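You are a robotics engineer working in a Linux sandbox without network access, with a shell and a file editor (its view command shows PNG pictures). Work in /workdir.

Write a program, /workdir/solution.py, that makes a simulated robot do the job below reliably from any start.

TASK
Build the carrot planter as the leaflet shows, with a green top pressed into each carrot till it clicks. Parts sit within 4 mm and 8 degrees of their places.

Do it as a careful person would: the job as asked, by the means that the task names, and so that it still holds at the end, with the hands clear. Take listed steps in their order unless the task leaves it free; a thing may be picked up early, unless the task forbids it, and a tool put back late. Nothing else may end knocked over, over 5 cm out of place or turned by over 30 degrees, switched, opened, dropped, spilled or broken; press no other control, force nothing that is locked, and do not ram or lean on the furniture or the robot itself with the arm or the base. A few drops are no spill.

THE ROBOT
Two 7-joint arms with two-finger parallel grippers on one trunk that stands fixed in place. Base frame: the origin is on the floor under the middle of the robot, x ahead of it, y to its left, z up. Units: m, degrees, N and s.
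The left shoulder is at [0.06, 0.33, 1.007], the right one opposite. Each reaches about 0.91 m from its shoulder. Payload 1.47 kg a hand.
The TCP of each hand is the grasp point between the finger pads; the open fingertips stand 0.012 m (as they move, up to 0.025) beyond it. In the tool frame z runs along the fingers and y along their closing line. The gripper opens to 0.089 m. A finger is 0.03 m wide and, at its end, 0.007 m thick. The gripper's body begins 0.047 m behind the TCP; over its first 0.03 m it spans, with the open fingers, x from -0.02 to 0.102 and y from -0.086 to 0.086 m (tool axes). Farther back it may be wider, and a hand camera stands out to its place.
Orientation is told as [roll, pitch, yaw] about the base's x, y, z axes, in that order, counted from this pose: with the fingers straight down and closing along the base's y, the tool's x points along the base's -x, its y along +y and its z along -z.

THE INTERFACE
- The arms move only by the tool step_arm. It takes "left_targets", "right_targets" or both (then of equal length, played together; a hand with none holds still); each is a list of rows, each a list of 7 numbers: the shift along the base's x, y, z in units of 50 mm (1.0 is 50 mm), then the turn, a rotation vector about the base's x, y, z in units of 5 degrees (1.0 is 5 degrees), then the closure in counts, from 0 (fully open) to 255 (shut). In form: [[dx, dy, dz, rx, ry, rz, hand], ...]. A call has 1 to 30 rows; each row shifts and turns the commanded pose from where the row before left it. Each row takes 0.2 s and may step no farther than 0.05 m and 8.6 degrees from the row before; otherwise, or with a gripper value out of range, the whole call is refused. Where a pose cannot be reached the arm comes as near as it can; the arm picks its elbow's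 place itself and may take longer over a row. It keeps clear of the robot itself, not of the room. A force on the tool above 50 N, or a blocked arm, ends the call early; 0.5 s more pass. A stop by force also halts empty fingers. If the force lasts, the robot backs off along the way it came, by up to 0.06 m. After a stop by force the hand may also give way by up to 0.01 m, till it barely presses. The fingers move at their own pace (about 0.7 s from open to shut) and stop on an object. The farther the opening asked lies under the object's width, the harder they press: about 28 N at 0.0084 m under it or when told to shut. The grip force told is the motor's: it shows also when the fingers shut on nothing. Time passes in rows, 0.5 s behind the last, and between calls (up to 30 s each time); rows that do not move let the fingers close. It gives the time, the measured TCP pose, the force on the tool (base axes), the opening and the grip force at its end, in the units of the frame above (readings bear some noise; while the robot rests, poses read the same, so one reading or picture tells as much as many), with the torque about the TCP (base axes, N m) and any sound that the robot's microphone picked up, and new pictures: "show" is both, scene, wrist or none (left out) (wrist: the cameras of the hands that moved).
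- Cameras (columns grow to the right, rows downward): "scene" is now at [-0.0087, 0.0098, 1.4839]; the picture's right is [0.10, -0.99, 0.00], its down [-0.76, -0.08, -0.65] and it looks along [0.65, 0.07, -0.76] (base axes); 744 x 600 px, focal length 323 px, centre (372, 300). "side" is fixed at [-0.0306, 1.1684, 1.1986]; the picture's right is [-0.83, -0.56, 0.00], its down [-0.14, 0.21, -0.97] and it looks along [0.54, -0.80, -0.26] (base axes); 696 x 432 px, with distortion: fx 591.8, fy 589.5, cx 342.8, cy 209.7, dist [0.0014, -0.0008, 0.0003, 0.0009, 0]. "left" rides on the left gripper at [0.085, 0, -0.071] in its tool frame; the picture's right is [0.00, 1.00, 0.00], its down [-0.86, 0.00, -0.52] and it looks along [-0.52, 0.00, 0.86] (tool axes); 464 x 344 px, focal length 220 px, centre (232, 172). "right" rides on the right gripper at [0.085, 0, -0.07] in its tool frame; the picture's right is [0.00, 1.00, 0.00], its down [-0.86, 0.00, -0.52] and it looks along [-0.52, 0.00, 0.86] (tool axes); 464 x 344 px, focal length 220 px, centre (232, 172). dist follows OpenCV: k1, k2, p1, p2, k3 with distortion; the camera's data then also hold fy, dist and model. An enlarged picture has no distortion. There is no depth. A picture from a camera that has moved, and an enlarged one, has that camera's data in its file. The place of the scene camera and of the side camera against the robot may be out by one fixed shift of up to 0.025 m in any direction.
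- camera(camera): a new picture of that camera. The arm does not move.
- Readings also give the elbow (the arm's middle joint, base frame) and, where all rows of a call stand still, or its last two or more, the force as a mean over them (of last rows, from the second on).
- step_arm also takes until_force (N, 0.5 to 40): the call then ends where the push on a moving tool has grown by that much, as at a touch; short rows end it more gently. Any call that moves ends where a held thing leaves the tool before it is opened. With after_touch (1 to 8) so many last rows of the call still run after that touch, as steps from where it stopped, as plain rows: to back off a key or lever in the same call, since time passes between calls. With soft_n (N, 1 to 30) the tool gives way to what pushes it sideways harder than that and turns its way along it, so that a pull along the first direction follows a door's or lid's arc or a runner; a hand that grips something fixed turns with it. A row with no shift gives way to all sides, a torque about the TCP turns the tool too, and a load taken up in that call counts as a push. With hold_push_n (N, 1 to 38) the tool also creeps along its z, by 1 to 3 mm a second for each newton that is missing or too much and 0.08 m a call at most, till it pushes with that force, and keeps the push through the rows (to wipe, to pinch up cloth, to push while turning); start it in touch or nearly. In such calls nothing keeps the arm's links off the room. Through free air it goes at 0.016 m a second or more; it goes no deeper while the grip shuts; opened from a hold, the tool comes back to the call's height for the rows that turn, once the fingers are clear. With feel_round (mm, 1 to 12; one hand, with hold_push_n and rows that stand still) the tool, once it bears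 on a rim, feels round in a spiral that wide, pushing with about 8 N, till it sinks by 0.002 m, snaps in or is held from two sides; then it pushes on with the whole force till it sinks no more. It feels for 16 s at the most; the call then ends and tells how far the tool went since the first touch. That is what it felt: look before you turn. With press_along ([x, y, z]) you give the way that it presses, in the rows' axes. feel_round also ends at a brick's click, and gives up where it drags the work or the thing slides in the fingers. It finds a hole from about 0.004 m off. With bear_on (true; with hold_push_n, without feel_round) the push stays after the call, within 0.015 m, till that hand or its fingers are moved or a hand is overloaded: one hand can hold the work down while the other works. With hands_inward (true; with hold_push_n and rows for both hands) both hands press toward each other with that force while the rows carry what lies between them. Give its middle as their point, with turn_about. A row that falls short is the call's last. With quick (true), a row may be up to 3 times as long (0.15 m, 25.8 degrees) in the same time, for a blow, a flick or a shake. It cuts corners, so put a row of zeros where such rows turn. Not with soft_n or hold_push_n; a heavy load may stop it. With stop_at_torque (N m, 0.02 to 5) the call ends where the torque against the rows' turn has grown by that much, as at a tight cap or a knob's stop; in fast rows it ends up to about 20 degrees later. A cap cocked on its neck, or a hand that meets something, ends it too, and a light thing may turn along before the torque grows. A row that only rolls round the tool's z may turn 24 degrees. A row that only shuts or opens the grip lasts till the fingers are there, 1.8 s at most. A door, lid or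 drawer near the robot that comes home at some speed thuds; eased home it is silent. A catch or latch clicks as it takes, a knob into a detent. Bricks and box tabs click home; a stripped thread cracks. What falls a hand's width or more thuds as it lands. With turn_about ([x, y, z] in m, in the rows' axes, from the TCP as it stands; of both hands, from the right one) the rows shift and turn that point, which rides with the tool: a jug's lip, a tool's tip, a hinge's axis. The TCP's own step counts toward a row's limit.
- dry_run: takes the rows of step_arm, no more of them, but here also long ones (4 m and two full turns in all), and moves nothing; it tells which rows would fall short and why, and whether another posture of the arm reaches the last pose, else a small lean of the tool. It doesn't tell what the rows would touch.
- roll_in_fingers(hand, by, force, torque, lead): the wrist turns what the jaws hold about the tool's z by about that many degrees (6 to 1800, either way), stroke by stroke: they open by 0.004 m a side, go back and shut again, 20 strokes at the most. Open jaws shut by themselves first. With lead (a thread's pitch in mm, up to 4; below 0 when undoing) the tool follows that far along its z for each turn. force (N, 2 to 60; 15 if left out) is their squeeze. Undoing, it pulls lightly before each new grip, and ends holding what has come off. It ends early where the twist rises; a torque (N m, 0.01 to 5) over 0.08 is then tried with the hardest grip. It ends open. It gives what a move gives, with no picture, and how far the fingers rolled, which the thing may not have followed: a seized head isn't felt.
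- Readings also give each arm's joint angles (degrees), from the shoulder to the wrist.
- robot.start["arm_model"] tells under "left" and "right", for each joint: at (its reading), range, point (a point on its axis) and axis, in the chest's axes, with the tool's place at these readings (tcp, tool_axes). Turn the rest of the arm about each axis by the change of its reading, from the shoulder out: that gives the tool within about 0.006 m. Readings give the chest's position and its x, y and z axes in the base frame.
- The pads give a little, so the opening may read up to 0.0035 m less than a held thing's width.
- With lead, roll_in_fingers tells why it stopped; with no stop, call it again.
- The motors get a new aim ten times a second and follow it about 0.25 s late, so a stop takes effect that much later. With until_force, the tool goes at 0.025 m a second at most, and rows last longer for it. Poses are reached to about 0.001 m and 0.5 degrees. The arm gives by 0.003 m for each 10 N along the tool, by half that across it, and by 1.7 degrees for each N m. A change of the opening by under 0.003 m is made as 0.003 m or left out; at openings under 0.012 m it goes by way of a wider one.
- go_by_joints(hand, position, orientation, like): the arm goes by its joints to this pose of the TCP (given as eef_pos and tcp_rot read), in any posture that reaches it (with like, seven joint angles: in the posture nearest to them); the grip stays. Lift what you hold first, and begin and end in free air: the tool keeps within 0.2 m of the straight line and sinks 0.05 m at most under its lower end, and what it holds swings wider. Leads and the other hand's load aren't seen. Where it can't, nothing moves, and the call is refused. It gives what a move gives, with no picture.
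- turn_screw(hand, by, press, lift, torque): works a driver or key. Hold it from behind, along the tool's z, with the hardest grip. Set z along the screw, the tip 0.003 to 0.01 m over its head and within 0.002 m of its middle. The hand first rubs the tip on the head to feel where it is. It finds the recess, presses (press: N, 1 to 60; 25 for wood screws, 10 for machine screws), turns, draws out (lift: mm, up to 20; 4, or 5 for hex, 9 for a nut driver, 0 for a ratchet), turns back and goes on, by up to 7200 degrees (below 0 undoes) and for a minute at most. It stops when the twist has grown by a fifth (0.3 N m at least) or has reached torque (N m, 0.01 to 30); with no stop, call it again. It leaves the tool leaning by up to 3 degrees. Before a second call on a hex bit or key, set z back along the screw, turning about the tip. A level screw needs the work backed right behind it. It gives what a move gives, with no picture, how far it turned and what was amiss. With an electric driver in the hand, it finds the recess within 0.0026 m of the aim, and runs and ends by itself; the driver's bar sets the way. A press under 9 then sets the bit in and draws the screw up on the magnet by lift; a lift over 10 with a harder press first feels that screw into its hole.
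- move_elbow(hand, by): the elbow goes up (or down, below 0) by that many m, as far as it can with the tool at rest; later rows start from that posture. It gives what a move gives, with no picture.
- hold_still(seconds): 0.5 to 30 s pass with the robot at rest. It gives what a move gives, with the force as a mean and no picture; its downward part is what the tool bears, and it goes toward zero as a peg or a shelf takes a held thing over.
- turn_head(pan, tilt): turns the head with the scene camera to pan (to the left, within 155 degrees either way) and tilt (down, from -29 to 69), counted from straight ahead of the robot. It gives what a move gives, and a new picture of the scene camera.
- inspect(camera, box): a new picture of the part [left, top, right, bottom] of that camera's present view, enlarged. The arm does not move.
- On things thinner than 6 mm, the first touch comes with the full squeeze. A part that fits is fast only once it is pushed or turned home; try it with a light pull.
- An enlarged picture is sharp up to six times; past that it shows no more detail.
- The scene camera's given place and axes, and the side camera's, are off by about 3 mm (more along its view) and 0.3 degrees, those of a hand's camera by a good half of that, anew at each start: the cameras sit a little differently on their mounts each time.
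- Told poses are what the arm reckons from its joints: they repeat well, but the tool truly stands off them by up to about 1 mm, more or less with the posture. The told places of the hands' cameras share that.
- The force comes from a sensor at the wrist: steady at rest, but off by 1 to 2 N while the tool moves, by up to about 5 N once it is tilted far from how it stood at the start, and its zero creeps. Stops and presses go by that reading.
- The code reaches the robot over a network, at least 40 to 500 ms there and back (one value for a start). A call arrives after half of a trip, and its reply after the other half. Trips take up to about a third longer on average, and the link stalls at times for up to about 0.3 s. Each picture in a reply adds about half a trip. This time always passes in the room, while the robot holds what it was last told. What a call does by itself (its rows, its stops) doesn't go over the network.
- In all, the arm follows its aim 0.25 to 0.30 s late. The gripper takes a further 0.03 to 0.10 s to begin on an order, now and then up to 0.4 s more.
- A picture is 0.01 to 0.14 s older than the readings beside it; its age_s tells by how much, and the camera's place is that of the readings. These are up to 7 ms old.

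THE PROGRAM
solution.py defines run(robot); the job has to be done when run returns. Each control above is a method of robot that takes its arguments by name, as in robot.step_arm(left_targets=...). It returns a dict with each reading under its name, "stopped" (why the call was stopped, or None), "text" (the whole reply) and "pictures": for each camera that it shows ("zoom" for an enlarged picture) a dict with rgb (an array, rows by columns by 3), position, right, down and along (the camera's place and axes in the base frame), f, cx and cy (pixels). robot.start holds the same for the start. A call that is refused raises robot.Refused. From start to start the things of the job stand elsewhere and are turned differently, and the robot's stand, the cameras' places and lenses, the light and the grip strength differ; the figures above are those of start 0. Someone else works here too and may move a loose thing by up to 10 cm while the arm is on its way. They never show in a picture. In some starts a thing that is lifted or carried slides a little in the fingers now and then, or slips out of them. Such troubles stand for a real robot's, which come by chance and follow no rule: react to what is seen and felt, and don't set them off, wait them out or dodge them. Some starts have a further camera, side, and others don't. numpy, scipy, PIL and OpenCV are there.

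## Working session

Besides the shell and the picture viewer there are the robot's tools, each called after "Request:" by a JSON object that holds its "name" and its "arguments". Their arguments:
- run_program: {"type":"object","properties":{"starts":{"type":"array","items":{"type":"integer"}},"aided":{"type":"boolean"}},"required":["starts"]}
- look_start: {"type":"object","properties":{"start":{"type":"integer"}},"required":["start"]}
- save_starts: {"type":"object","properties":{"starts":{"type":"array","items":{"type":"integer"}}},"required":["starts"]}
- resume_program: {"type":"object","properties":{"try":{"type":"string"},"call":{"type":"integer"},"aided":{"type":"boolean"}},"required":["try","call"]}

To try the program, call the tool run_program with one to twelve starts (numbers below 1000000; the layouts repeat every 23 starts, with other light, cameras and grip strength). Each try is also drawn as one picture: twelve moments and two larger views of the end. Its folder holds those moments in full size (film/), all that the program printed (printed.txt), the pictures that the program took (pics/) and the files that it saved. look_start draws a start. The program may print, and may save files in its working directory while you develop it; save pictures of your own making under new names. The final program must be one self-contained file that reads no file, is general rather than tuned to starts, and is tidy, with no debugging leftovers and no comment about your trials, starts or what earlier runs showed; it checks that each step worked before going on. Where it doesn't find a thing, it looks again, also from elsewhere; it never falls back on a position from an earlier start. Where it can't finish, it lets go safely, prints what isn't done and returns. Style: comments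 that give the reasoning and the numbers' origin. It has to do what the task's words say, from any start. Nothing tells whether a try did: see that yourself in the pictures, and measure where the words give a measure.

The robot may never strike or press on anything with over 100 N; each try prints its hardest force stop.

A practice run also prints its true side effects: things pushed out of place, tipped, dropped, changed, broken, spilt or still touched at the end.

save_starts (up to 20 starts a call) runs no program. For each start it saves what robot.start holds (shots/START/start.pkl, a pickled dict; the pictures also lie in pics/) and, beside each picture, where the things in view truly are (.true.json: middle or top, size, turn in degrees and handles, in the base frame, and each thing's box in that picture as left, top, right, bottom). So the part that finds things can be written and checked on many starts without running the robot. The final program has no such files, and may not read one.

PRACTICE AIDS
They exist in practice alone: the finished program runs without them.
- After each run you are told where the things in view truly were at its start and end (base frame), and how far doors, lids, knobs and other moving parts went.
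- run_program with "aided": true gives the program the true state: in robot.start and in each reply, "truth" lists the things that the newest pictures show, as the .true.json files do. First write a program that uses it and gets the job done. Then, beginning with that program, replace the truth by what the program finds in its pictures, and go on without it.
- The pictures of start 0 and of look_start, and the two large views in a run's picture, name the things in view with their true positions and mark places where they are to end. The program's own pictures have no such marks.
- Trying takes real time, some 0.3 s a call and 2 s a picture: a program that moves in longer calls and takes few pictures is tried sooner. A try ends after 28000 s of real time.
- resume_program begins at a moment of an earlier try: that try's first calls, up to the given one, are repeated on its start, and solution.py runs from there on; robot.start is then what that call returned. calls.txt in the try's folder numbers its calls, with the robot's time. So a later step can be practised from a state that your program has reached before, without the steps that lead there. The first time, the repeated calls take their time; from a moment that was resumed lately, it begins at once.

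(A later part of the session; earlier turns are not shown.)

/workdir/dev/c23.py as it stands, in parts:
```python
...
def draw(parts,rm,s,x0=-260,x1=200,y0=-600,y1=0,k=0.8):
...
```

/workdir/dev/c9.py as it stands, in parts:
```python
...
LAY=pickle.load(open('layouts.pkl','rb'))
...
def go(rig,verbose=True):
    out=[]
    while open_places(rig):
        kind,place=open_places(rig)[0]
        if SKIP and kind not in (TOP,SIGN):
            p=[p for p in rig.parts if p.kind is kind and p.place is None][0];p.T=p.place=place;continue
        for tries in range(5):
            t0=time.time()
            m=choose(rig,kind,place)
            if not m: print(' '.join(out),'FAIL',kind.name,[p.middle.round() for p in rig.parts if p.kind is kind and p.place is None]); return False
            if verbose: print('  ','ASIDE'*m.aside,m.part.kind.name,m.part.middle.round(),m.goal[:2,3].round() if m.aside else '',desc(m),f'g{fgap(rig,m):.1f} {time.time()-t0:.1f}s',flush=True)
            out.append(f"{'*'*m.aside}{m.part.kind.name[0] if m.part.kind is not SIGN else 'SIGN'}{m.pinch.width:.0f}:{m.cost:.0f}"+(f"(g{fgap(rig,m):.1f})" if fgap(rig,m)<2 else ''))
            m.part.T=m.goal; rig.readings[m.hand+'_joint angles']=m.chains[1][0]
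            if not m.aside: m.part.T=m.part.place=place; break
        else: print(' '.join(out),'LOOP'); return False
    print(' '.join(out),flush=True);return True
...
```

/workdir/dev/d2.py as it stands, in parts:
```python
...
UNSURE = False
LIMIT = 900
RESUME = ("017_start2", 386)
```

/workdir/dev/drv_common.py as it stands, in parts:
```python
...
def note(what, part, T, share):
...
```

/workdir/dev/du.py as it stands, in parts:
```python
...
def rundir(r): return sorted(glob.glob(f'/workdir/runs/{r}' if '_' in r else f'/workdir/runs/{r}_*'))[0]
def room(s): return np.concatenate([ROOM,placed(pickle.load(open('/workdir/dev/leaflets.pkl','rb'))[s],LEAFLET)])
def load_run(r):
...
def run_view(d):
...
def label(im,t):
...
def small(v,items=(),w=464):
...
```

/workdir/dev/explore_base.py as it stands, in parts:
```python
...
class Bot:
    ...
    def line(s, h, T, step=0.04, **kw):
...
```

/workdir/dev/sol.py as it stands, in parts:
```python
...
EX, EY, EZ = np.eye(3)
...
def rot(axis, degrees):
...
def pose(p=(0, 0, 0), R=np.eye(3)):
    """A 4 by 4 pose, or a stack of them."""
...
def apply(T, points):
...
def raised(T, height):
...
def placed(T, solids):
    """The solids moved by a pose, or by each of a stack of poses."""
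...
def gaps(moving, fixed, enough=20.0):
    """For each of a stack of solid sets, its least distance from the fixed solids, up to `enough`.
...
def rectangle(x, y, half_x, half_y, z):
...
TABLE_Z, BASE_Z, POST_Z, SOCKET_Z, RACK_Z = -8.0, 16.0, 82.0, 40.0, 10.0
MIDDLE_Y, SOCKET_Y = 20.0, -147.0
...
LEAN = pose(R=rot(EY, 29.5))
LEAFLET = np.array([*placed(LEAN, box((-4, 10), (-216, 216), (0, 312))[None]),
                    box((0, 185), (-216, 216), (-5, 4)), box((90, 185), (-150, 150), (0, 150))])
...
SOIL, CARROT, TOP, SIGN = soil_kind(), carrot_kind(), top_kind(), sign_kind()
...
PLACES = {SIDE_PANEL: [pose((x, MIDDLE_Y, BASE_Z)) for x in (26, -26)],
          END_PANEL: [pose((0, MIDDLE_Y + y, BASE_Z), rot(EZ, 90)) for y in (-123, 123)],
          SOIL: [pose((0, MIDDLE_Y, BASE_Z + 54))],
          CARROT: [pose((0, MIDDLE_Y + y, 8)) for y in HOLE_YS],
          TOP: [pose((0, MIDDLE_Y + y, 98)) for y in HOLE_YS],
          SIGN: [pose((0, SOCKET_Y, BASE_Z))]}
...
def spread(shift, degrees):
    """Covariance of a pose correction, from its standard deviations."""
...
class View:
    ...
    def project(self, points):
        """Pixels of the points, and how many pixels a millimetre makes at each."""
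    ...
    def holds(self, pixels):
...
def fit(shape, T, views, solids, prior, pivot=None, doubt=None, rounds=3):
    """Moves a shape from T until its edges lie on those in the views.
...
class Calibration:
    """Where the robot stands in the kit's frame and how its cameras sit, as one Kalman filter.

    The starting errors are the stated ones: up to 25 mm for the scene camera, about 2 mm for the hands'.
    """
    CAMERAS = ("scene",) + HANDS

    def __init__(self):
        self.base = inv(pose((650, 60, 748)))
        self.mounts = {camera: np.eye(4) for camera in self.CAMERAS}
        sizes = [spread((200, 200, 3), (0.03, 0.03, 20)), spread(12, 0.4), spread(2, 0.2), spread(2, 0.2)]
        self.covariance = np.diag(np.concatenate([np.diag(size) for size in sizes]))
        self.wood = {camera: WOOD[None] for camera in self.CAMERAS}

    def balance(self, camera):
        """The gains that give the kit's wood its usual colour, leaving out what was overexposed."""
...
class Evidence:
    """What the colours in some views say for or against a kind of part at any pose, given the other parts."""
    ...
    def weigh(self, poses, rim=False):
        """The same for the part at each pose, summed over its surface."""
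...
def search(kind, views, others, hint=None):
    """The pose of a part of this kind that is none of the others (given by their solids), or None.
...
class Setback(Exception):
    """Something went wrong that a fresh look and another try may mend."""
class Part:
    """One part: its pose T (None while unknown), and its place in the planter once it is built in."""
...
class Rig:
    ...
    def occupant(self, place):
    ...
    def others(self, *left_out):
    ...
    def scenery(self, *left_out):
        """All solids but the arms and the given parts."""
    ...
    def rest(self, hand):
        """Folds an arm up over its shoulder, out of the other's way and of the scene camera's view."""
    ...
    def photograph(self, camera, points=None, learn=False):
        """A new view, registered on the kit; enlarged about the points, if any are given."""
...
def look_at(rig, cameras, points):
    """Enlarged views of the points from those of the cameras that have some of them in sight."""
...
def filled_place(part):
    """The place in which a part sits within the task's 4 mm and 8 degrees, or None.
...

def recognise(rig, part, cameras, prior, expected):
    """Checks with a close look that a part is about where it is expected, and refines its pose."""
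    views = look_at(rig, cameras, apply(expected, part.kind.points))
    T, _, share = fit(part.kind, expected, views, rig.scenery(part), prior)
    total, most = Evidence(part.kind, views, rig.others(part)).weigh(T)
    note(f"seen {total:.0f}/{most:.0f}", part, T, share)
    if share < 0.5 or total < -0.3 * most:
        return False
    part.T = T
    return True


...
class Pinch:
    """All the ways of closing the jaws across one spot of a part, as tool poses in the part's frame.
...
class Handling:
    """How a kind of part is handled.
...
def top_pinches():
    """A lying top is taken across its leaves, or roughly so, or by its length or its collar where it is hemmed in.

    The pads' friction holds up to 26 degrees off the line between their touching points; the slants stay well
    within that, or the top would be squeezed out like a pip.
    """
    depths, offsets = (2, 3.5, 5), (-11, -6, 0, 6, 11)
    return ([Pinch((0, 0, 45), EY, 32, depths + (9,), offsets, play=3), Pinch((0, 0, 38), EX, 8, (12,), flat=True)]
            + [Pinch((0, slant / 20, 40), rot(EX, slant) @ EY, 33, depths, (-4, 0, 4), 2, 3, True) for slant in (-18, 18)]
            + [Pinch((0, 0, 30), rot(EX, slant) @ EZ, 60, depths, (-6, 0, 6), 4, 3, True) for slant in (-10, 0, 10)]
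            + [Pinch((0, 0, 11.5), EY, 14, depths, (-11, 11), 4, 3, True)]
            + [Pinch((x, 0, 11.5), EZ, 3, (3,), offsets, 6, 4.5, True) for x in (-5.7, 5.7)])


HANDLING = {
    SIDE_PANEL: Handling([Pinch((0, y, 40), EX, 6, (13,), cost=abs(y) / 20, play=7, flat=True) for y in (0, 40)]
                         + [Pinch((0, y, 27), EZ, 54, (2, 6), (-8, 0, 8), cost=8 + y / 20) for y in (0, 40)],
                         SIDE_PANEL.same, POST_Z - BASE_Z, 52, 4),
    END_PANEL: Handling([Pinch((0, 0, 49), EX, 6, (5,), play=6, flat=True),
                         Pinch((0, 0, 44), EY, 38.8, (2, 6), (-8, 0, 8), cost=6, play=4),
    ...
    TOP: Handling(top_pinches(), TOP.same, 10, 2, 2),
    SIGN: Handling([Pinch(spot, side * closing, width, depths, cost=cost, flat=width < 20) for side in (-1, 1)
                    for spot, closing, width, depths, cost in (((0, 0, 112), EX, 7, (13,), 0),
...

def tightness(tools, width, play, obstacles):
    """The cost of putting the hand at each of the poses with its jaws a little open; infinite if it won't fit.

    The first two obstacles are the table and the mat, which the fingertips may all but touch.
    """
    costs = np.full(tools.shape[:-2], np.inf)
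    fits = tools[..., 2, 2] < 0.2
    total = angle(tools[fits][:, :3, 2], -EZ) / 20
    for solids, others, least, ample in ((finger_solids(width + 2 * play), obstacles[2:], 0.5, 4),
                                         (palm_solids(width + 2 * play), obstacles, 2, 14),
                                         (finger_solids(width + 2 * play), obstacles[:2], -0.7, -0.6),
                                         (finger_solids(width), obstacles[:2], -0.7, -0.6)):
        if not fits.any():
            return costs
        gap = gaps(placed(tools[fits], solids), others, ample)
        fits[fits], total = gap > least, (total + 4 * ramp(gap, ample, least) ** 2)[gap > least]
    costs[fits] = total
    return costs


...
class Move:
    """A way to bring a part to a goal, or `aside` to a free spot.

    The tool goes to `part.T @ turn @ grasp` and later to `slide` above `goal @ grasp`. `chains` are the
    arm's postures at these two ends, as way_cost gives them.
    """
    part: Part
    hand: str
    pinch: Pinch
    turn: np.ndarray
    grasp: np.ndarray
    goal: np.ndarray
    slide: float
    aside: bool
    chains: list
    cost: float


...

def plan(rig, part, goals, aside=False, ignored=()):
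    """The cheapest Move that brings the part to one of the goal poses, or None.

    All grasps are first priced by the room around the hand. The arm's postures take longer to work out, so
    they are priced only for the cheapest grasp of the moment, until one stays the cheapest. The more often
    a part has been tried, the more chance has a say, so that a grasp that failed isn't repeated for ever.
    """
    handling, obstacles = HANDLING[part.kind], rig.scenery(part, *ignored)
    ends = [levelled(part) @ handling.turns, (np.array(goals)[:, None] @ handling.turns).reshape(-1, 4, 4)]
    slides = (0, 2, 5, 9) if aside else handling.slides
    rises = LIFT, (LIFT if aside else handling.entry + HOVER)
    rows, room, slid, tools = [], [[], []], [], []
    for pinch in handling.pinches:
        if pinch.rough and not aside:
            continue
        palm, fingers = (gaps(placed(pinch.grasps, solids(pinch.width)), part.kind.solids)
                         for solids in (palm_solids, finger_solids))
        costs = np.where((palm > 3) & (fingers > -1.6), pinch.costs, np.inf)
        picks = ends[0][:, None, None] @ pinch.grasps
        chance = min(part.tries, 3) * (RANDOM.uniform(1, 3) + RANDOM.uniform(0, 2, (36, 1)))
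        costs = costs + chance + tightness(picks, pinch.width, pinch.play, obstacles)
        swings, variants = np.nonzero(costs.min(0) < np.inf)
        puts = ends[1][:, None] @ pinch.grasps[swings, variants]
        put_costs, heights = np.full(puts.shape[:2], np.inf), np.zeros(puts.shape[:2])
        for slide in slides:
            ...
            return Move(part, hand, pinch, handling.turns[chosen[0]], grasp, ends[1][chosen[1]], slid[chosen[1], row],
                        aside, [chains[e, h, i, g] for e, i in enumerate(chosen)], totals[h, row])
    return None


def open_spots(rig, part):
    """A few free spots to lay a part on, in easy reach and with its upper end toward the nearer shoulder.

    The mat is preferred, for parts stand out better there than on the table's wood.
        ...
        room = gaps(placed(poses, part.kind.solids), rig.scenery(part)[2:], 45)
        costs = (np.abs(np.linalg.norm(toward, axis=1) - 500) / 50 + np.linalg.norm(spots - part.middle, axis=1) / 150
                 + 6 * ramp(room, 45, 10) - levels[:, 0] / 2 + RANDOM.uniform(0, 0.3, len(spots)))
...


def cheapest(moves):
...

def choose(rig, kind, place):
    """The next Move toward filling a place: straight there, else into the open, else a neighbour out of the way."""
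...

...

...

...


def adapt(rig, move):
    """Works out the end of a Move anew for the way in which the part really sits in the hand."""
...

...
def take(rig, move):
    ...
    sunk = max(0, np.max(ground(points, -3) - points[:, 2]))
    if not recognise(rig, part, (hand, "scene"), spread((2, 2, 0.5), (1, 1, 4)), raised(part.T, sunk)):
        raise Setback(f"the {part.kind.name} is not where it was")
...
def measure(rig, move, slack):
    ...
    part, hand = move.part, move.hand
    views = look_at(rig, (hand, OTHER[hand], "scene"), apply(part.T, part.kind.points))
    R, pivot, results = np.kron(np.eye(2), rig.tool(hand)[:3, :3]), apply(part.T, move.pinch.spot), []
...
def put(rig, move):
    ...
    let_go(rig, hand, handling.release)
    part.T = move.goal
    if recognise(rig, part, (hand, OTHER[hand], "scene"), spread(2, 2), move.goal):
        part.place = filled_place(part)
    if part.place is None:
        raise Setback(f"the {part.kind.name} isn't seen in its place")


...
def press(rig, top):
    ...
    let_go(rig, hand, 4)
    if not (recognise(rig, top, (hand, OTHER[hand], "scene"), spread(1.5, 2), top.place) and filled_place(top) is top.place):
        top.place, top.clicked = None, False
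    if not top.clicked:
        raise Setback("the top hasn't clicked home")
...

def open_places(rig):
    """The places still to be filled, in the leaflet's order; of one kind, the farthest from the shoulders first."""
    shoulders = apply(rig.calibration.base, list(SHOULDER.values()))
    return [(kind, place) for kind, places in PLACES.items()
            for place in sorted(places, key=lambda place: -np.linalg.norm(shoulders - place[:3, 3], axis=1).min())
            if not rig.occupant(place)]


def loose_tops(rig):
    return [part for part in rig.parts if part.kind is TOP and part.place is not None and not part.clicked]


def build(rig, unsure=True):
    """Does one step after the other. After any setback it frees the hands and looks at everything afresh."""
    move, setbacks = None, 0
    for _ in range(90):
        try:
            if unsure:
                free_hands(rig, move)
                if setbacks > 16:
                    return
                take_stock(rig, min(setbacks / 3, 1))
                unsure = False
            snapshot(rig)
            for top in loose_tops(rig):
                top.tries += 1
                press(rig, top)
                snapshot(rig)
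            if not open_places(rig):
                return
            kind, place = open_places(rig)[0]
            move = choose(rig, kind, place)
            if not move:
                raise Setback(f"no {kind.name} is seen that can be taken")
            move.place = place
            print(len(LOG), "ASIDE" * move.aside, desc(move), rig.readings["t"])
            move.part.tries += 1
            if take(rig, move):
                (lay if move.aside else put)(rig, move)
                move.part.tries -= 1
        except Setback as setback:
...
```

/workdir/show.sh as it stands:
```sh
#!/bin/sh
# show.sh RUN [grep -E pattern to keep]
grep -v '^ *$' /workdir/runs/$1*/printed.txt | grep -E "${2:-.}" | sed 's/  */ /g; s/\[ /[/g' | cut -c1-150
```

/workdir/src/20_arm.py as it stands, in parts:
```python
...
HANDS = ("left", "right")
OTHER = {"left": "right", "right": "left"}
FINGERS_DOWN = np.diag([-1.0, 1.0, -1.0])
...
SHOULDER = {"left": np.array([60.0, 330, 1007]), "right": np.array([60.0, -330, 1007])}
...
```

```bash
cd /workdir && ./show.sh 021 | cut -c1-130; cd dev; python - <<'E'
from du import *
L,D=load_run('021')
import re
n=[int(re.search(r'\[(\d+)\]',l).group(1)) for l in open(rundir('021')+'/printed.txt') if 'sign back' in l]
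ims=[small(run_view(d),w=360) for d in D if d['n'] in n+[242,243,244]]
cv2.imwrite('/tmp/m.png',np.hstack(ims)[...,::-1])
E
```

```text
 [31] sign back [113. -403. 296.]
31 ASIDE sign [45. -290. 63.] r w10 d3.0 o0 tilt 59>30 az-105 slide 5 cost 14.5 74.4
 [37] seen 76/94 sign [45.1 -289.8 0.5] tilt 0.3 share 0.87 moved [0.9 -0.2 0.9] [-0.1 -0.5 1. ] err [0.76 0.28 0.65] 0
 [40] short by [0.2 -0.5 -0.3] [-1. 0.5 -0.8] [0. 0. 0.]
 [41] gripped 10.1 10 [-0.8 0.4 -0.7]
 [42] lifted 10.1
REFUSED 43 go_by_joints was refused: it found no way there; nothing moved [-45.9 28.2 52.9 124.8 -151.9 28.2 136.8] [-27.9 36.3 29
 [51] laid sign [-46. -561.6 -2.8] tilt 89.8 share 1.00 moved [0. 0. 0.] [0. 0. 0.] err [0.4 -0.03 0.11] 90
51 ASIDE top [-4. -242. 6.] r w3 d3.0 o11 tilt 3>3 az72 slide 0 cost 15.5 110.5
 [56] seen 102/103 top [9.1 -269. 7.5] tilt 92.9 share 0.90 moved [0.5 0. -0.3] [-0.3 0.3 0.3] err [0.45 0.19 -0.4 ] 93
 [59] short by [0.4 0.2 -2.1] [0.2 0.1 0.4] [0. 0. 0.]
 [60] gripped 2.9 3 [0.5 0.3 0.9]
 [61] lifted 2.9
 [69] laid top [-170.9 -171.5 7.9] tilt 93.4 share 1.00 moved [0. 0. 0.] [0. 0. 0.] err [0.13 -0.25 -0.28] 93
69 ASIDE top [-147. -291. 6.] r w3 d3.0 o0 tilt 3>3 az8 slide 0 cost 15.0 144.0
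 [73] seen 108/108 top [-147.2 -321.3 7.3] tilt 92.7 share 0.97 moved [0.3 0. -0.2] [0.2 0.6 0.4] err [0.42 0.48 -0.49] 93
 [76] short by [-0.1 -0.2 -2.3] [0.7 0.2 0.3] [0. 0. 0.]
 [77] gripped 2.9 3 [0.4 -0. 0.2]
 [78] lifted 2.9
 [85] laid top [-165.8 -296.7 6.8] tilt 93.3 share 1.00 moved [0. 0. 0.] [0. 0. 0.] err [-0.74 -0.77 -1.28] 93
85 ASIDE top [122. -293. -2.] r w3 d3.0 o0 tilt 7>3 az21 slide 0 cost 13.3 178.1
 [89] seen 96/96 top [93. -301. 0.] tilt 93.8 share 0.91 moved [0.1 0.2 0.1] [-0.3 -0.6 -0.1] err [0.51 0.36 -0.26] 93
 [92] short by [0.4 0.2 -2. ] [0. 0. 1.] [0. 0. 0.]
 [93] gripped 2.9 3 [0.3 -0.1 0.2]
 [94] lifted 2.9
 [101] laid top [-77.6 -170.1 7.6] tilt 93.2 share 1.00 moved [0. 0. 0.] [0. 0. 0.] err [-0.44 -0.34 -0.42] 93
101 ASIDE top [2. -288. 6.] r w3 d3.0 o-11 tilt 5>3 az13 slide 0 cost 14.7 210.4
 [105] seen 94/96 top [-20.9 -269. 8.1] tilt 93.7 share 0.91 moved [0.3 0.3 -0.5] [-0.2 -0.8 -0.5] err [0.92 0.41 -0.16] 93
 [108] short by [-0.4 -0. -2. ] [-0. -0.1 0.5] [0. 0. 0.]
 [109] gripped 2.9 3 [-0.1 0.1 0.1]
 [110] lifted 2.9
 [117] laid top [59.2 -213.1 7.6] tilt 93.2 share 1.00 moved [0. 0. 0.] [0. 0. 0.] err [0.42 0.62 -0.36] 93
117 ASIDE top [81. -352. 6.] r w3 d3.0 o0 tilt 7>3 az-0 slide 0 cost 10.7 240.9
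 [121] seen 101/101 top [83. -322.2 7.8] tilt 93.4 share 0.96 moved [0.2 -0.2 -0.4] [-0.6 -0.7 -0.5] err [0.39 -0.54 -0.28] 93
 [124] short by [0.4 0.4 -1.9] [0.6 -0.2 1. ] [0. 0. 0.]
 [125] gripped 2.9 3 [0.7 0.1 0.1]
 [126] lifted 2.9
 [133] laid top [59.8 -358.5 7.8] tilt 93.6 share 1.00 moved [0. 0. 0.] [0. 0. 0.] err [-0.36 0.53 -0.39] 93
133 ASIDE top [-180. -200. 6.] l w14 d5.0 o11 tilt 5>3 az25 slide 0 cost 10.7 269.8
 [138] seen 105/105 top [-170.6 -171.1 7.5] tilt 93.3 share 0.95 moved [0.4 0.5 -0.4] [0.2 0.9 -0.1] err [0.44 0.25 -0.6 ] 93
 [141] short by [0.6 -0.1 0. ] [0.2 -0. 0.1] [0. 0. 0.]
 [142] gripped 14.0 14 [-0.2 -0.1 0. ]
 [143] lifted 14.0
 [150] laid top [-167.9 -167.4 7.4] tilt 93.0 share 1.00 moved [0. 0. 0.] [0. 0. 0.] err [0.24 0.66 -0.5 ] 93
150 ASIDE top [-195. -301. 5.] r w14 d5.0 o-11 tilt 3>3 az11 slide 0 cost 10.5 300.9
 [156] seen 97/97 top [-165.4 -296.5 7.2] tilt 93.3 share 0.92 moved [0.4 0.2 0.4] [1.2 0.2 0. ] err [-0.38 -0.57 -0.89] 93
 [159] short by [-0.1 0.1 0.5] [0.1 0.1 -0.1] [0. 0. 0.]
 [160] gripped 14.0 14 [0.2 0.1 -0.1]
 [161] lifted 14.0
 [168] laid top [-165.9 -274. 7.3] tilt 92.8 share 1.00 moved [0. 0. 0.] [0. 0. 0.] err [0.19 0.08 -0.57] 93
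168 ASIDE top [-106. -180. 6.] r w60 d3.5 o0 tilt 4>3 az21 slide 0 cost 7.8 333.1
 [172] seen 102/102 top [-77.6 -170.1 7.5] tilt 93.2 share 0.93 moved [-0. -0.1 -0.1] [-0.1 -0. -0. ] err [-0.47 -0.41 -0.5 ] 93
 [175] short by [-0.3 0.5 0.7] [0.1 0.1 -0.2] [0. 0. 0.]
 [176] gripped 59.2 60 [-0.2 0.1 2.6]
 [177] lifted 59.2
 [184] laid top [-76.7 -170.2 7.6] tilt 93.2 share 1.00 moved [0. 0. 0.] [0. 0. 0.] err [0.41 -0.3 -0.42] 93
184 ASIDE top [30. -220. 6.] r w60 d3.5 o0 tilt 3>3 az13 slide 0 cost 7.3 360.8
 [188] seen 98/98 top [59.3 -213.1 7.7] tilt 93.3 share 0.96 moved [0.1 0. 0.1] [0. -0.1 0.1] err [0.52 0.61 -0.33] 93
 [191] short by [-0.4 0.3 0.2] [0.3 -0. -0. ] [0. 0. 0.]
 [192] gripped 59.2 60 [-0.8 -0.3 2.5]
 [193] lifted 59.2
 [200] laid top [59. -213.9 7.6] tilt 93.1 share 1.00 moved [0. 0. 0.] [0. 0. 0.] err [0.15 0.03 -0.37] 93
200 ASIDE top [30. -359. 6.] r w33 d3.5 o0 tilt 4>3 az-0 slide 0 cost 5.9 387.2
 [204] seen 87/87 top [59.7 -358.7 7.7] tilt 93.5 share 0.96 moved [-0.1 -0.1 -0.1] [0.5 0. -0. ] err [-0.43 0.42 -0.44] 93
 [207] short by [-0.1 -0. 0.5] [-0.1 0. 0.5] [0. 0. 0.]
 [208] gripped 32.0 33 [0. 0.2 0.8]
 [209] lifted 32.0
 [216] laid top [59. -355.3 7.8] tilt 93.4 share 1.00 moved [0. 0. 0.] [0. 0. 0.] err [0.04 0.27 -0.34] 93
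216 sign [-30. -500. -3.] r w72 d2.0 o0 tilt 10>80 az0 slide 0 cost 13.9 415.7
 [220] seen 89/95 sign [-46.3 -561.9 -2.4] tilt 90.1 share 0.67 moved [-0.3 -0.3 0.4] [-0.1 0.9 -0.1] err [0.23 -0.33 0.14] 90
 [223] short by [0.1 -0.3 0.4] [0.1 0.2 -0.1] [0. 0. 0.]
 [224] gripped 72.0 72 [1.2 -0.7 2.1]
 [225] lifted 72.0
REFUSED 226 go_by_joints was refused: it found no way there; nothing moved [-16.4 29.3 10.6 104.8 -20.4 49. -68.5] [-10.2 16.6 40.
 [229] observer True
 [231] in hand 2v 1 sign [0.6 -147.2 67.3] tilt 0.5 share 0.83 moved [0.2 -0.3 -0.2] [-0.4 -0.3 -0.2] err [0.5 0.52 0.53] 0
 [235] in hand 3v 1 sign [0.8 -146.6 42.5] tilt 0.5 share 0.79 moved [-0.2 0.5 0.3] [0.4 0. 1.2] err [-0.25 0.14 0.69] 0
 [237] ENTER True [0. 0.] -4.02 0.2
 [239] down 0.81 0.0 [-0.7 0.8 -0.6]
 [244] seen 11/100 sign [0.2 -147. 16.4] tilt 0.3 share 0.90 moved [0.2 0. 0.4] [0.2 -0.2 0.5] err [0.15 0. 0.63] 0
calls 244 real in calls 328 cpu 50
```

View /tmp/m.png

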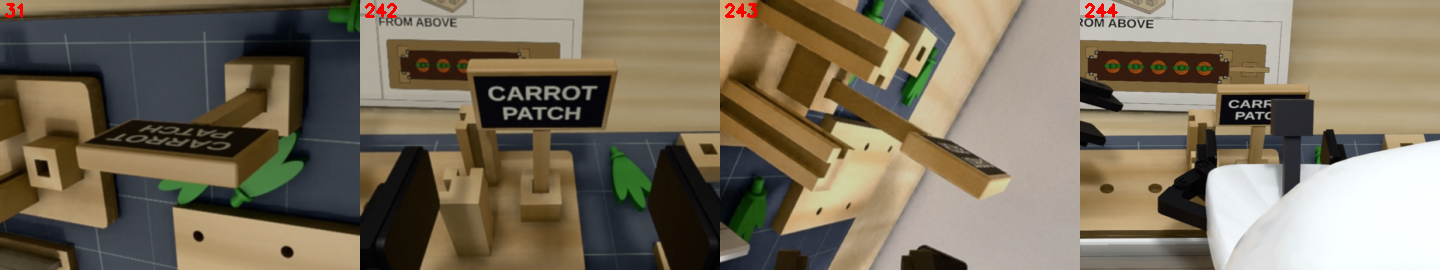

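```bash
cd /workdir
python - <<'E'
p='src/60_plan.py';s=open(p).read()
s=s.replace("for x in (-5.7, 5.7)","for x in (-6.2, 6.2)").replace("(fingers > -1.6)","(fingers > -1.5)")
a=s.index('    SIGN: Handling(');b=s.index('def tightness')
s=s[:a]+'''    SIGN: Handling([Pinch((0, 0, 112), EX, 7, (13,), flat=True), Pinch((0, 0, 106), EY, 72, (2, 10), cost=2)]
                   + [Pinch((0, 0, 62), closing, 10, (3, 10), cost=1, flat=True) for closing in (EX, EY)],
                   SIGN.same, SOCKET_Z - BASE_Z, 4, 4)}


'''+s[b:]
s=s.replace('''def open_spots(rig, part):
    """A few free spots to lay a part on, in easy reach and with its upper end toward the nearer shoulder.
''','''def open_spots(rig, part, near):
    """A few free spots near a point to lay a part on, in easy reach and with its upper end toward a shoulder.
''').replace("np.linalg.norm(spots - part.middle, axis=1) / 150","np.linalg.norm(spots - near, axis=1) / 150")
a=s.index('def choose(');b=s.index('def adapt(')
s=s[:a]+'''def open_places(rig):
    """The places still to be filled, in the leaflet's order.

    Of one kind the farthest from the shoulders comes first, so that no part has to go between two others.
    """
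    shoulders = apply(rig.calibration.base, list(SHOULDER.values()))
    return [(kind, place) for kind, places in PLACES.items()
            for place in sorted(places, key=lambda place: -np.linalg.norm(shoulders - place[:3, 3], axis=1).min())
            if not rig.occupant(place)]


def plan_in(rig, part, *ignored):
    """The Move that brings a part to the next open place of its kind, or None."""
    place = next(place for kind, place in open_places(rig) if kind is part.kind)
    # A top may go in askew: the jaws that press it home turn it into line.
    return plan(rig, part, place @ pose(R=rot(EZ, np.arange(-45, 46, 15) if part.kind is TOP else [0])), place, ignored)


def plan_aside(rig, part, *ignored):
    """The Move that lays a part on a spot from which it can go in, or None."""
    for near in (part.middle, (-100, MIDDLE_Y, 0)):
        spots = open_spots(rig, part, near)
        move = plan(rig, part, spots, None, ignored) if spots else None
        if move and plan_in(rig, Part(part.kind, move.goal), part):
            return move
    return None


def choose(rig, kind):
    """The next Move for a kind of part: straight to its place, else into the open, else a neighbour out of the way."""
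    loose = [part for part in rig.parts if part.place is None and part.T is not None]
    wanted = [part for part in loose if part.kind is kind]

    def near(other, distance):
        return [part for part in wanted if other.kind is not kind and gaps(other.solids, part.solids, 200) < distance]

    return (cheapest(plan_in(rig, part) for part in wanted)
            or cheapest(plan_aside(rig, part) for part in wanted)
            or cheapest(plan_aside(rig, other) for other in loose
                        if any(plan_aside(rig, part, other) for part in near(other, 150)))
            or cheapest(plan_aside(rig, other) for other in loose if near(other, 40)))


'''+s[b:]
s=s.replace('''    """A way to bring a part to a goal, or `aside` to a free spot.
''','''    """A way to bring a part to a goal: into a place of the planter or, if `place` is None, onto a free spot.
''').replace("    aside: bool\n","    place: np.ndarray\n")
s=s.replace("def plan(rig, part, goals, aside=False, ignored=()):","def plan(rig, part, goals, place, ignored):")
s=s.replace("    handling, obstacles = HANDLING[part.kind], rig.scenery(part, *ignored)\n","    handling, obstacles, aside = HANDLING[part.kind], rig.scenery(part, *ignored), place is None\n")
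s=s.replace("                        aside, [chains","                        place, [chains")
open(p,'w').write(s)

p='src/70_job.py';s=open(p).read()
a=s.index('def open_places(');b=s.index('def loose_tops(')
s=s[:a]+s[b:]
s=s.replace('''            if not open_places(rig):
                return
            kind, place = open_places(rig)[0]
            move = choose(rig, kind, place)
''','''            if not open_places(rig):
                check_planter(rig)
                return
            kind = open_places(rig)[0][0]
            move = choose(rig, kind)
''').replace('''            move.place = place
''','').replace('"ASIDE" * move.aside','"ASIDE" * (move.place is None)').replace("(lay if move.aside else put)","(lay if move.place is None else put)")
s=s.replace('''def build(rig, unsure=True):''','''def check_planter(rig):
    """Takes the hands away and looks whether the tops and the sign still stand in their places."""
    for hand in HANDS:
        rig.rest(hand)
    views = [rig.photograph("scene", rectangle(0, -30, 40, 150, 110))]
    for part in rig.parts:
        if part.kind in (TOP, SIGN):
            confirm(rig, part, views, part.T)


def build(rig, unsure=True):''')
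s=s.replace('''    if not recognise(rig, part, (hand, "scene"), spread((2, 2, 0.5), (1, 1, 4)), raised(part.T, sunk)):''',
'''    if not recognise(rig, part, look_at(rig, (hand, "scene"), points), spread((2, 2, 0.5), (1, 1, 4)), raised(part.T, sunk)):''')
s=s.replace('''    part.T = move.goal
    if recognise(rig, part, (hand, OTHER[hand], "scene"), spread(2, 2), move.goal):
        part.place = filled_place(part)
    if part.place is None:
        raise Setback(f"the {part.kind.name} isn't seen in its place")
''','''    part.T = move.goal
    confirm(rig, part, look_at(rig, CAMERAS, apply(part.T, part.kind.points)), move.goal)
''')
s=s.replace('''    if not (recognise(rig, top, (hand, OTHER[hand], "scene"), spread(1.5, 2), top.place) and filled_place(top) is top.place):
        top.place, top.clicked = None, False
''','''    confirm(rig, top, look_at(rig, CAMERAS, apply(top.place, TOP.points)), top.place)
''')
s=s.replace('''look_at(rig, (hand, OTHER[hand], "scene"), apply''','''look_at(rig, CAMERAS, apply''')
open(p,'w').write(s)

p='src/55_find.py';s=open(p).read()
a=s.index('def recognise(')
s=s[:a]+'''def recognise(rig, part, views, prior, expected):
    """Checks in close views that a part is about where it is expected, and refines its pose."""
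    T, _, share = fit(part.kind, expected, views, rig.scenery(part), prior)
    total, most = Evidence(part.kind, views, rig.others(part)).weigh(T)
    note(f"seen {len(views)}v {total:.0f}/{most:.0f}", part, T, share)
    if share < 0.5 or total < -0.3 * most:
        return False
    part.T = T
    return True


def confirm(rig, part, views, expected):
    """Counts a part as built in only if the views show it in a place."""
    part.place = filled_place(part) if recognise(rig, part, views, spread(2, 2), expected) else None
    if part.place is None:
        part.clicked = False
        raise Setback(f"the {part.kind.name} isn't seen in its place")


'''
open(p,'w').write(s)
p='src/40_vision.py';s=open(p).read()
s=s.replace('''    CAMERAS = ("scene",) + HANDS

''','''
''').replace("self.CAMERAS","CAMERAS")
open(p,'w').write(s)
p='src/20_arm.py';s=open(p).read()
s=s.replace('''OTHER = {''','''CAMERAS = ("scene",) + HANDS
OTHER = {''',1)
open(p,'w').write(s)
p='dev/c9.py';s=open(p).read()
s=s.replace("m=choose(rig,kind,place)","m=choose(rig,kind)\n            if m: m.aside=m.place is None")
open(p,'w').write(s)
p='dev/d2.py';s=open(p).read()
s=s.replace('RESUME = ("017_start2", 386)','RESUME = None').replace("LIMIT = 900","LIMIT = 1300")
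open(p,'w').write(s)
E
./build.sh dev/drv_common.py dev/d2.py; cd dev; time python c9.py v 5; grep -n "Calibration:" -A8 sol.py
```

```text
L 5 [655.  62.]     side panel [-92.  -0.  27.]  l w6 d13.0 o0 t0>0 az-90 sl0 c2.9 g9.0 0.3s
    side panel [-138.   -0.   28.]  l w6 d13.0 o0 t1>0 az-90 sl0 c2.1 g9.0 0.1s
    end panel [-129.  332.   31.]  l w6 d5.0 o-0 t8>10 az-0 sl29 c13.9 g9.0 0.2s
    end panel [-127.  250.   27.]  l w6 d5.0 o0 t1>0 az-0 sl26 c14.1 g9.0 0.1s
    soil board [-202.   -0.   16.]  l w58 d8.0 o0 t0>0 az61 sl0 c3.2 g9.0 0.1s
    carrot [-161.  280.   19.]  l w29 d10.0 o8 t10>70 az0 sl0 c8.9 g9.0 3.6s
    carrot [-221.  267.   13.]  r w29 d5.0 o0 t57>30 az90 sl0 c10.8 g9.0 2.5s
    carrot [-50. 423.   9.]  l w29 d5.0 o0 t30>80 az-30 sl5 c13.1 g9.0 1.5s
   ASIDE carrot [147. 309.   4.] [-115.  176.] l w29 d5.0 o0 t18>15 az176 sl0 c8.3 g9.0 7.0s
    carrot [-165.  180.   12.]  l w29 d10.0 o8 t15>70 az-45 sl0 c11.5 g9.0 0.9s
s6:3 s6:2 e6:14 e6:14 s58:3 c29:9 c29:11 c29:13 *c29:8 c29:12 FAIL carrot [array([-66., 281.,  13.])]
680:class Calibration:
681-    """Where the robot stands in the kit's frame and how its cameras sit, as one Kalman filter.
682-
683-    The starting errors are the stated ones: up to 25 mm for the scene camera, about 2 mm for the hands'.
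684-    """
685-
686-    def __init__(self):
687-        self.base = inv(pose((650, 60, 748)))
688-        self.mounts = {camera: np.eye(4) for camera in CAMERAS}
real	0m18.783s
user	0m18.839s
sys	0m0.442s
```

```bash
cd /workdir/dev; python - <<'E'
from c23 import *
ims=[draw(LAY[s][1],room(s),s,x0=-280,x1=240,y0=20,y1=620,k=0.56) for s in range(12)]
cv2.imwrite('/tmp/m.png',np.vstack([np.hstack(ims[i:i+4]) for i in range(0,12,4)])[...,::-1])
E
sed -i 's/        if SKIP and kind not in (TOP,SIGN):/        if SKIP and kind not in (TOP,SIGN) or "c" in sys.argv[1] and kind in (TOP,SIGN):/' c9.py
(time python c9.py c 0 1 2 3 4 5 6 > /tmp/a.txt 2>&1) 2>&1 | grep real & python c9.py c 7 8 9 10 11 12 > /tmp/b.txt 2>&1; wait; cat /tmp/a.txt /tmp/b.txt
```

```text
real	1m46.856s
L 0 [687. 116.] s6:3 s6:2 e6:14 e6:14 s58:4 c29:11 c29:11 *c28:7 c29:11 *c29:9 c29:10 FAIL carrot [array([ 15., 404.,  13.])]
L 1 [685.  -2.] s6:5 s6:4 e6:18 e6:13 s58:6 c29:10 c29:9 c29:13 FAIL carrot [array([119., 213.,   4.]), array([189., 386.,   4.])]
L 2 [715. 131.] s6:4 s6:2 e6:17 e6:13 s58:3 c29:9 c29:10 c29:10 c29:13 c29:13
L 3 [605.  28.] s6:3 s6:2 e6:13 e6:15 s58:4 c29:4 c29:10 c29:9 c29:15 c29:19
L 4 [695.  57.] s6:4 s6:2 e6:16 e6:13 s58:4 c29:11 c29:11 *c29:7 c29:11 FAIL carrot [array([-73., 374.,  13.]), array([ 78., 244.,  12.])]
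L 5 [655.  62.] s6:3 s6:2 e6:14 e6:14 s58:3 c29:9 c29:11 c29:13 *c29:8 c29:10 FAIL carrot [array([-66., 281.,  13.])]
L 6 [601.  11.] s6:3 s6:2 e6:15 e6:14 s58:4 c29:9 c29:11 c29:11 c29:13 *c28:11(g1.4) c29:10
L 7 [628.  27.] s6:3 s6:2 e6:14 e6:13 s58:4 c29:9 c29:10 c29:11 c29:17 *c28:8 c29:12
L 8 [585. -89.] s6:2 s6:3 e6:12 e6:16 s58:3 c29:10 c29:12 c29:14 c29:14 *c28:8 c29:11
L 9 [ 700. -102.] s6:4 s6:5 e6:15 e6:17 s58:6 c29:9 c29:12 c29:11 FAIL carrot [array([-102.,  316.,   13.]), array([-63., 277.,  13.])]
L 10 [597.  76.] s6:3 s6:2 e6:13 e6:14 s58:4 c29:10 c29:10 c29:10 c29:11 c29:14(g0.8)
L 11 [601.  59.] s6:3 s6:2 e6:13 e6:12 s58:4 c29:11 c29:12 c29:11 c29:11 *c28:9 c29:8
L 12 [ 593. -104.] s6:2 s6:2 e6:13 e6:16 s58:3 c29:10 c29:11 c29:14 c29:17 FAIL carrot [array([-62., 197.,  13.])]
```

View /tmp/m.png

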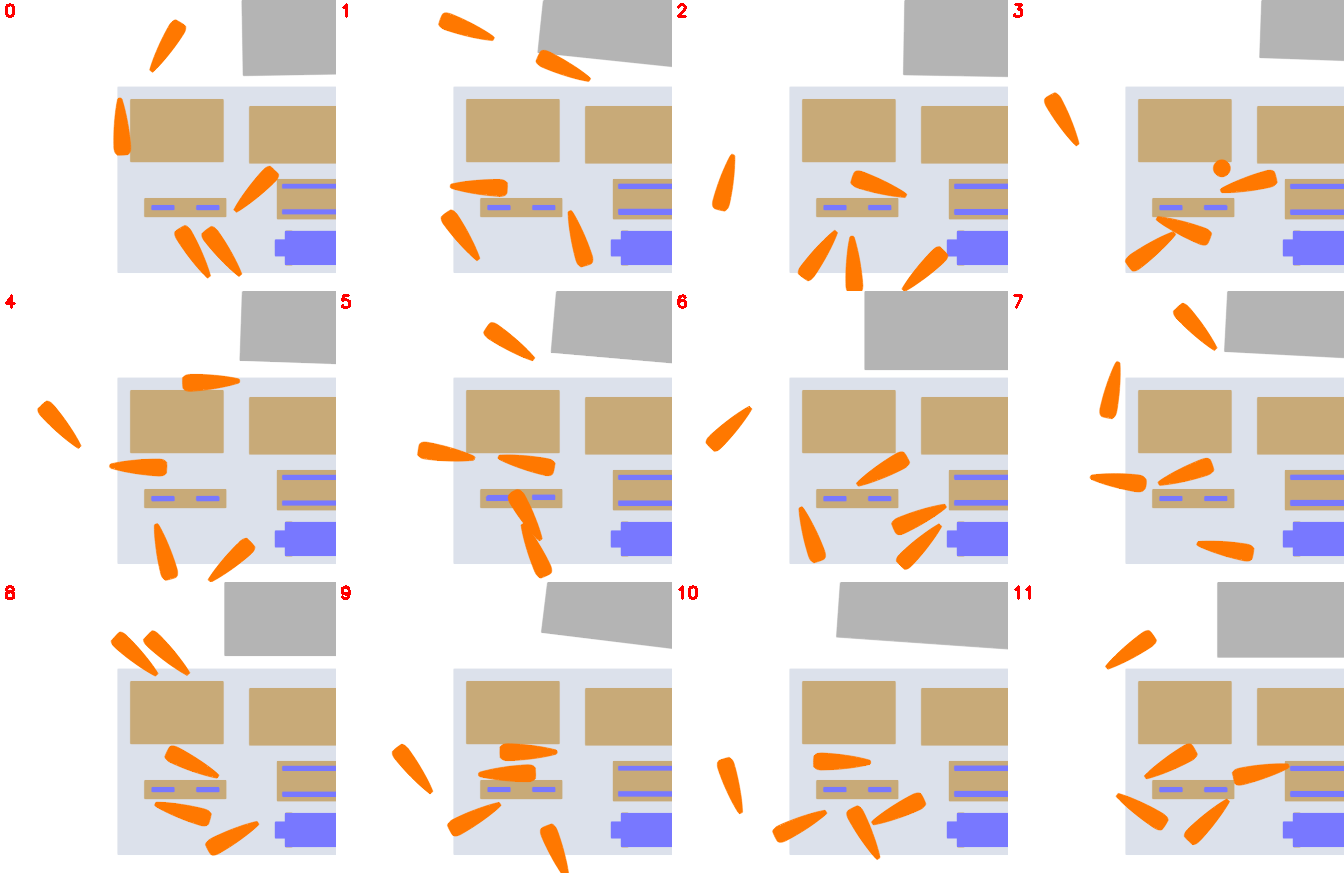

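```bash
cd /workdir/dev; ls ../runs | tr '\n' ' '; python - <<'E'
from du import *
LAY=pickle.load(open('layouts.pkl','rb'))
r=[g.split('/')[-1] for g in glob.glob('../runs/00[78]_start1')][-1]
L,D=load_run(r)
T=[T for n,T in LAY[1][1] if n=='carrot' and abs(apply(T,50*EZ)[0]-119)<3][0]
lf=pickle.load(open('leaflets.pkl','rb'))[1]
ims=[]
for d in D:
    v=run_view(d);px,sc=v.project(apply(T,60*EZ))
    if v.holds(px):
        im=np.clip(v.rgb,0,255).astype(np.uint8).copy()
        q=v.project(apply(lf@LEAN,[(0,210,200),(0,210,0),(0,0,0)]))[0]
        cv2.polylines(im,[np.int32(q)],False,(255,0,255),1)
        w=int(110*sc);c=cv2.getRectSubPix(im,(2*w,2*w),tuple(map(float,px)));ims.append(label(cv2.resize(c,(300,300),interpolation=cv2.INTER_CUBIC),d['n']))
print(len(ims),gaps(placed(T,CARROT.solids),placed(lf,LEAFLET[:1])))
cv2.imwrite('/tmp/m.png',np.hstack(ims[-5:])[...,::-1])
E
```

```text
002_start0 003_start0 004_start7 005_start7 007_start2 007_start9 008_start12 008_start31 008_start33 008_start47 008_start5 008_start52 008_start57 008_start69 008_start7 008_start72 008_start96 009_start2 010_start2 011_start2 012_start2 013_start2 014_start2 015_start2 016_start2 017_start2 018_start2 019_start2 020_start2 021_start7 Traceback (most recent call last):
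  File "<stdin>", line 3, in <module>
IndexError: list index out of range
```

View /tmp/m.png

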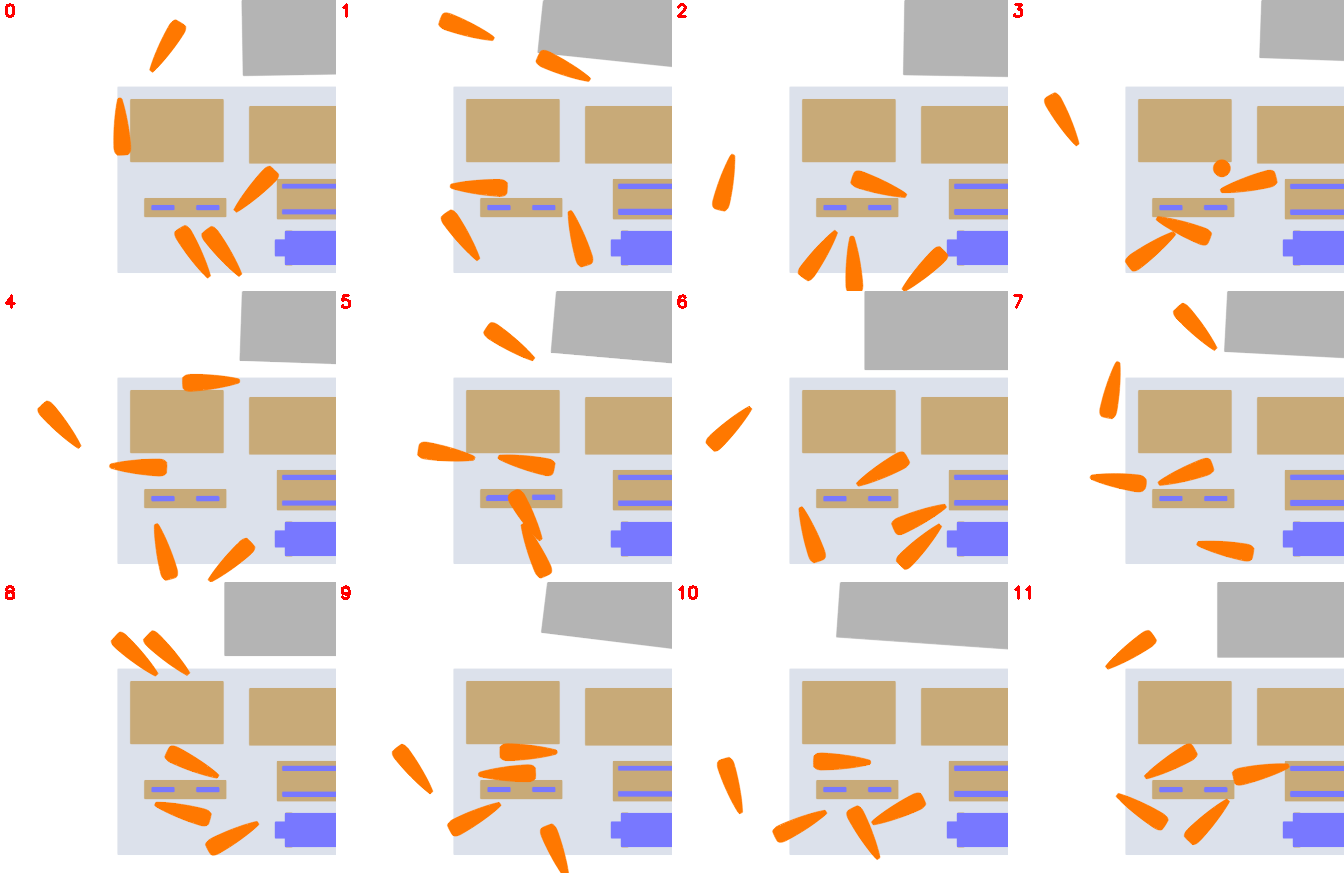

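```bash
cd /workdir/dev; rm /tmp/m.png; python - <<'E'
from du import *
LAY=pickle.load(open('layouts.pkl','rb'))
L,D=load_run('008_start47')
T=[T for n,T in LAY[1][1] if n=='carrot' and abs(apply(T,50*EZ)[0]-119)<3][0]
lf=pickle.load(open('leaflets.pkl','rb'))[1]
ims=[]
for d in D:
    v=run_view(d);px,sc=v.project(apply(T,60*EZ))
    if v.holds(px):
        im=np.clip(v.rgb,0,255).astype(np.uint8).copy()
        q=v.project(apply(lf@LEAN,[(0,210,200),(0,210,0),(0,0,0)]))[0]
        cv2.polylines(im,[np.int32(q)],False,(255,0,255),1)
        w=int(110*sc);c=cv2.getRectSubPix(im,(2*w,2*w),tuple(map(float,px)));ims.append(label(cv2.resize(c,(300,300),interpolation=cv2.INTER_CUBIC),d['n']))
print(len(ims),gaps(placed(T,CARROT.solids),placed(lf,LEAFLET[:1])))
cv2.imwrite('/tmp/m.png',np.hstack(ims[-5:])[...,::-1])
E
```

```text
10 -0.5156299239745437
```

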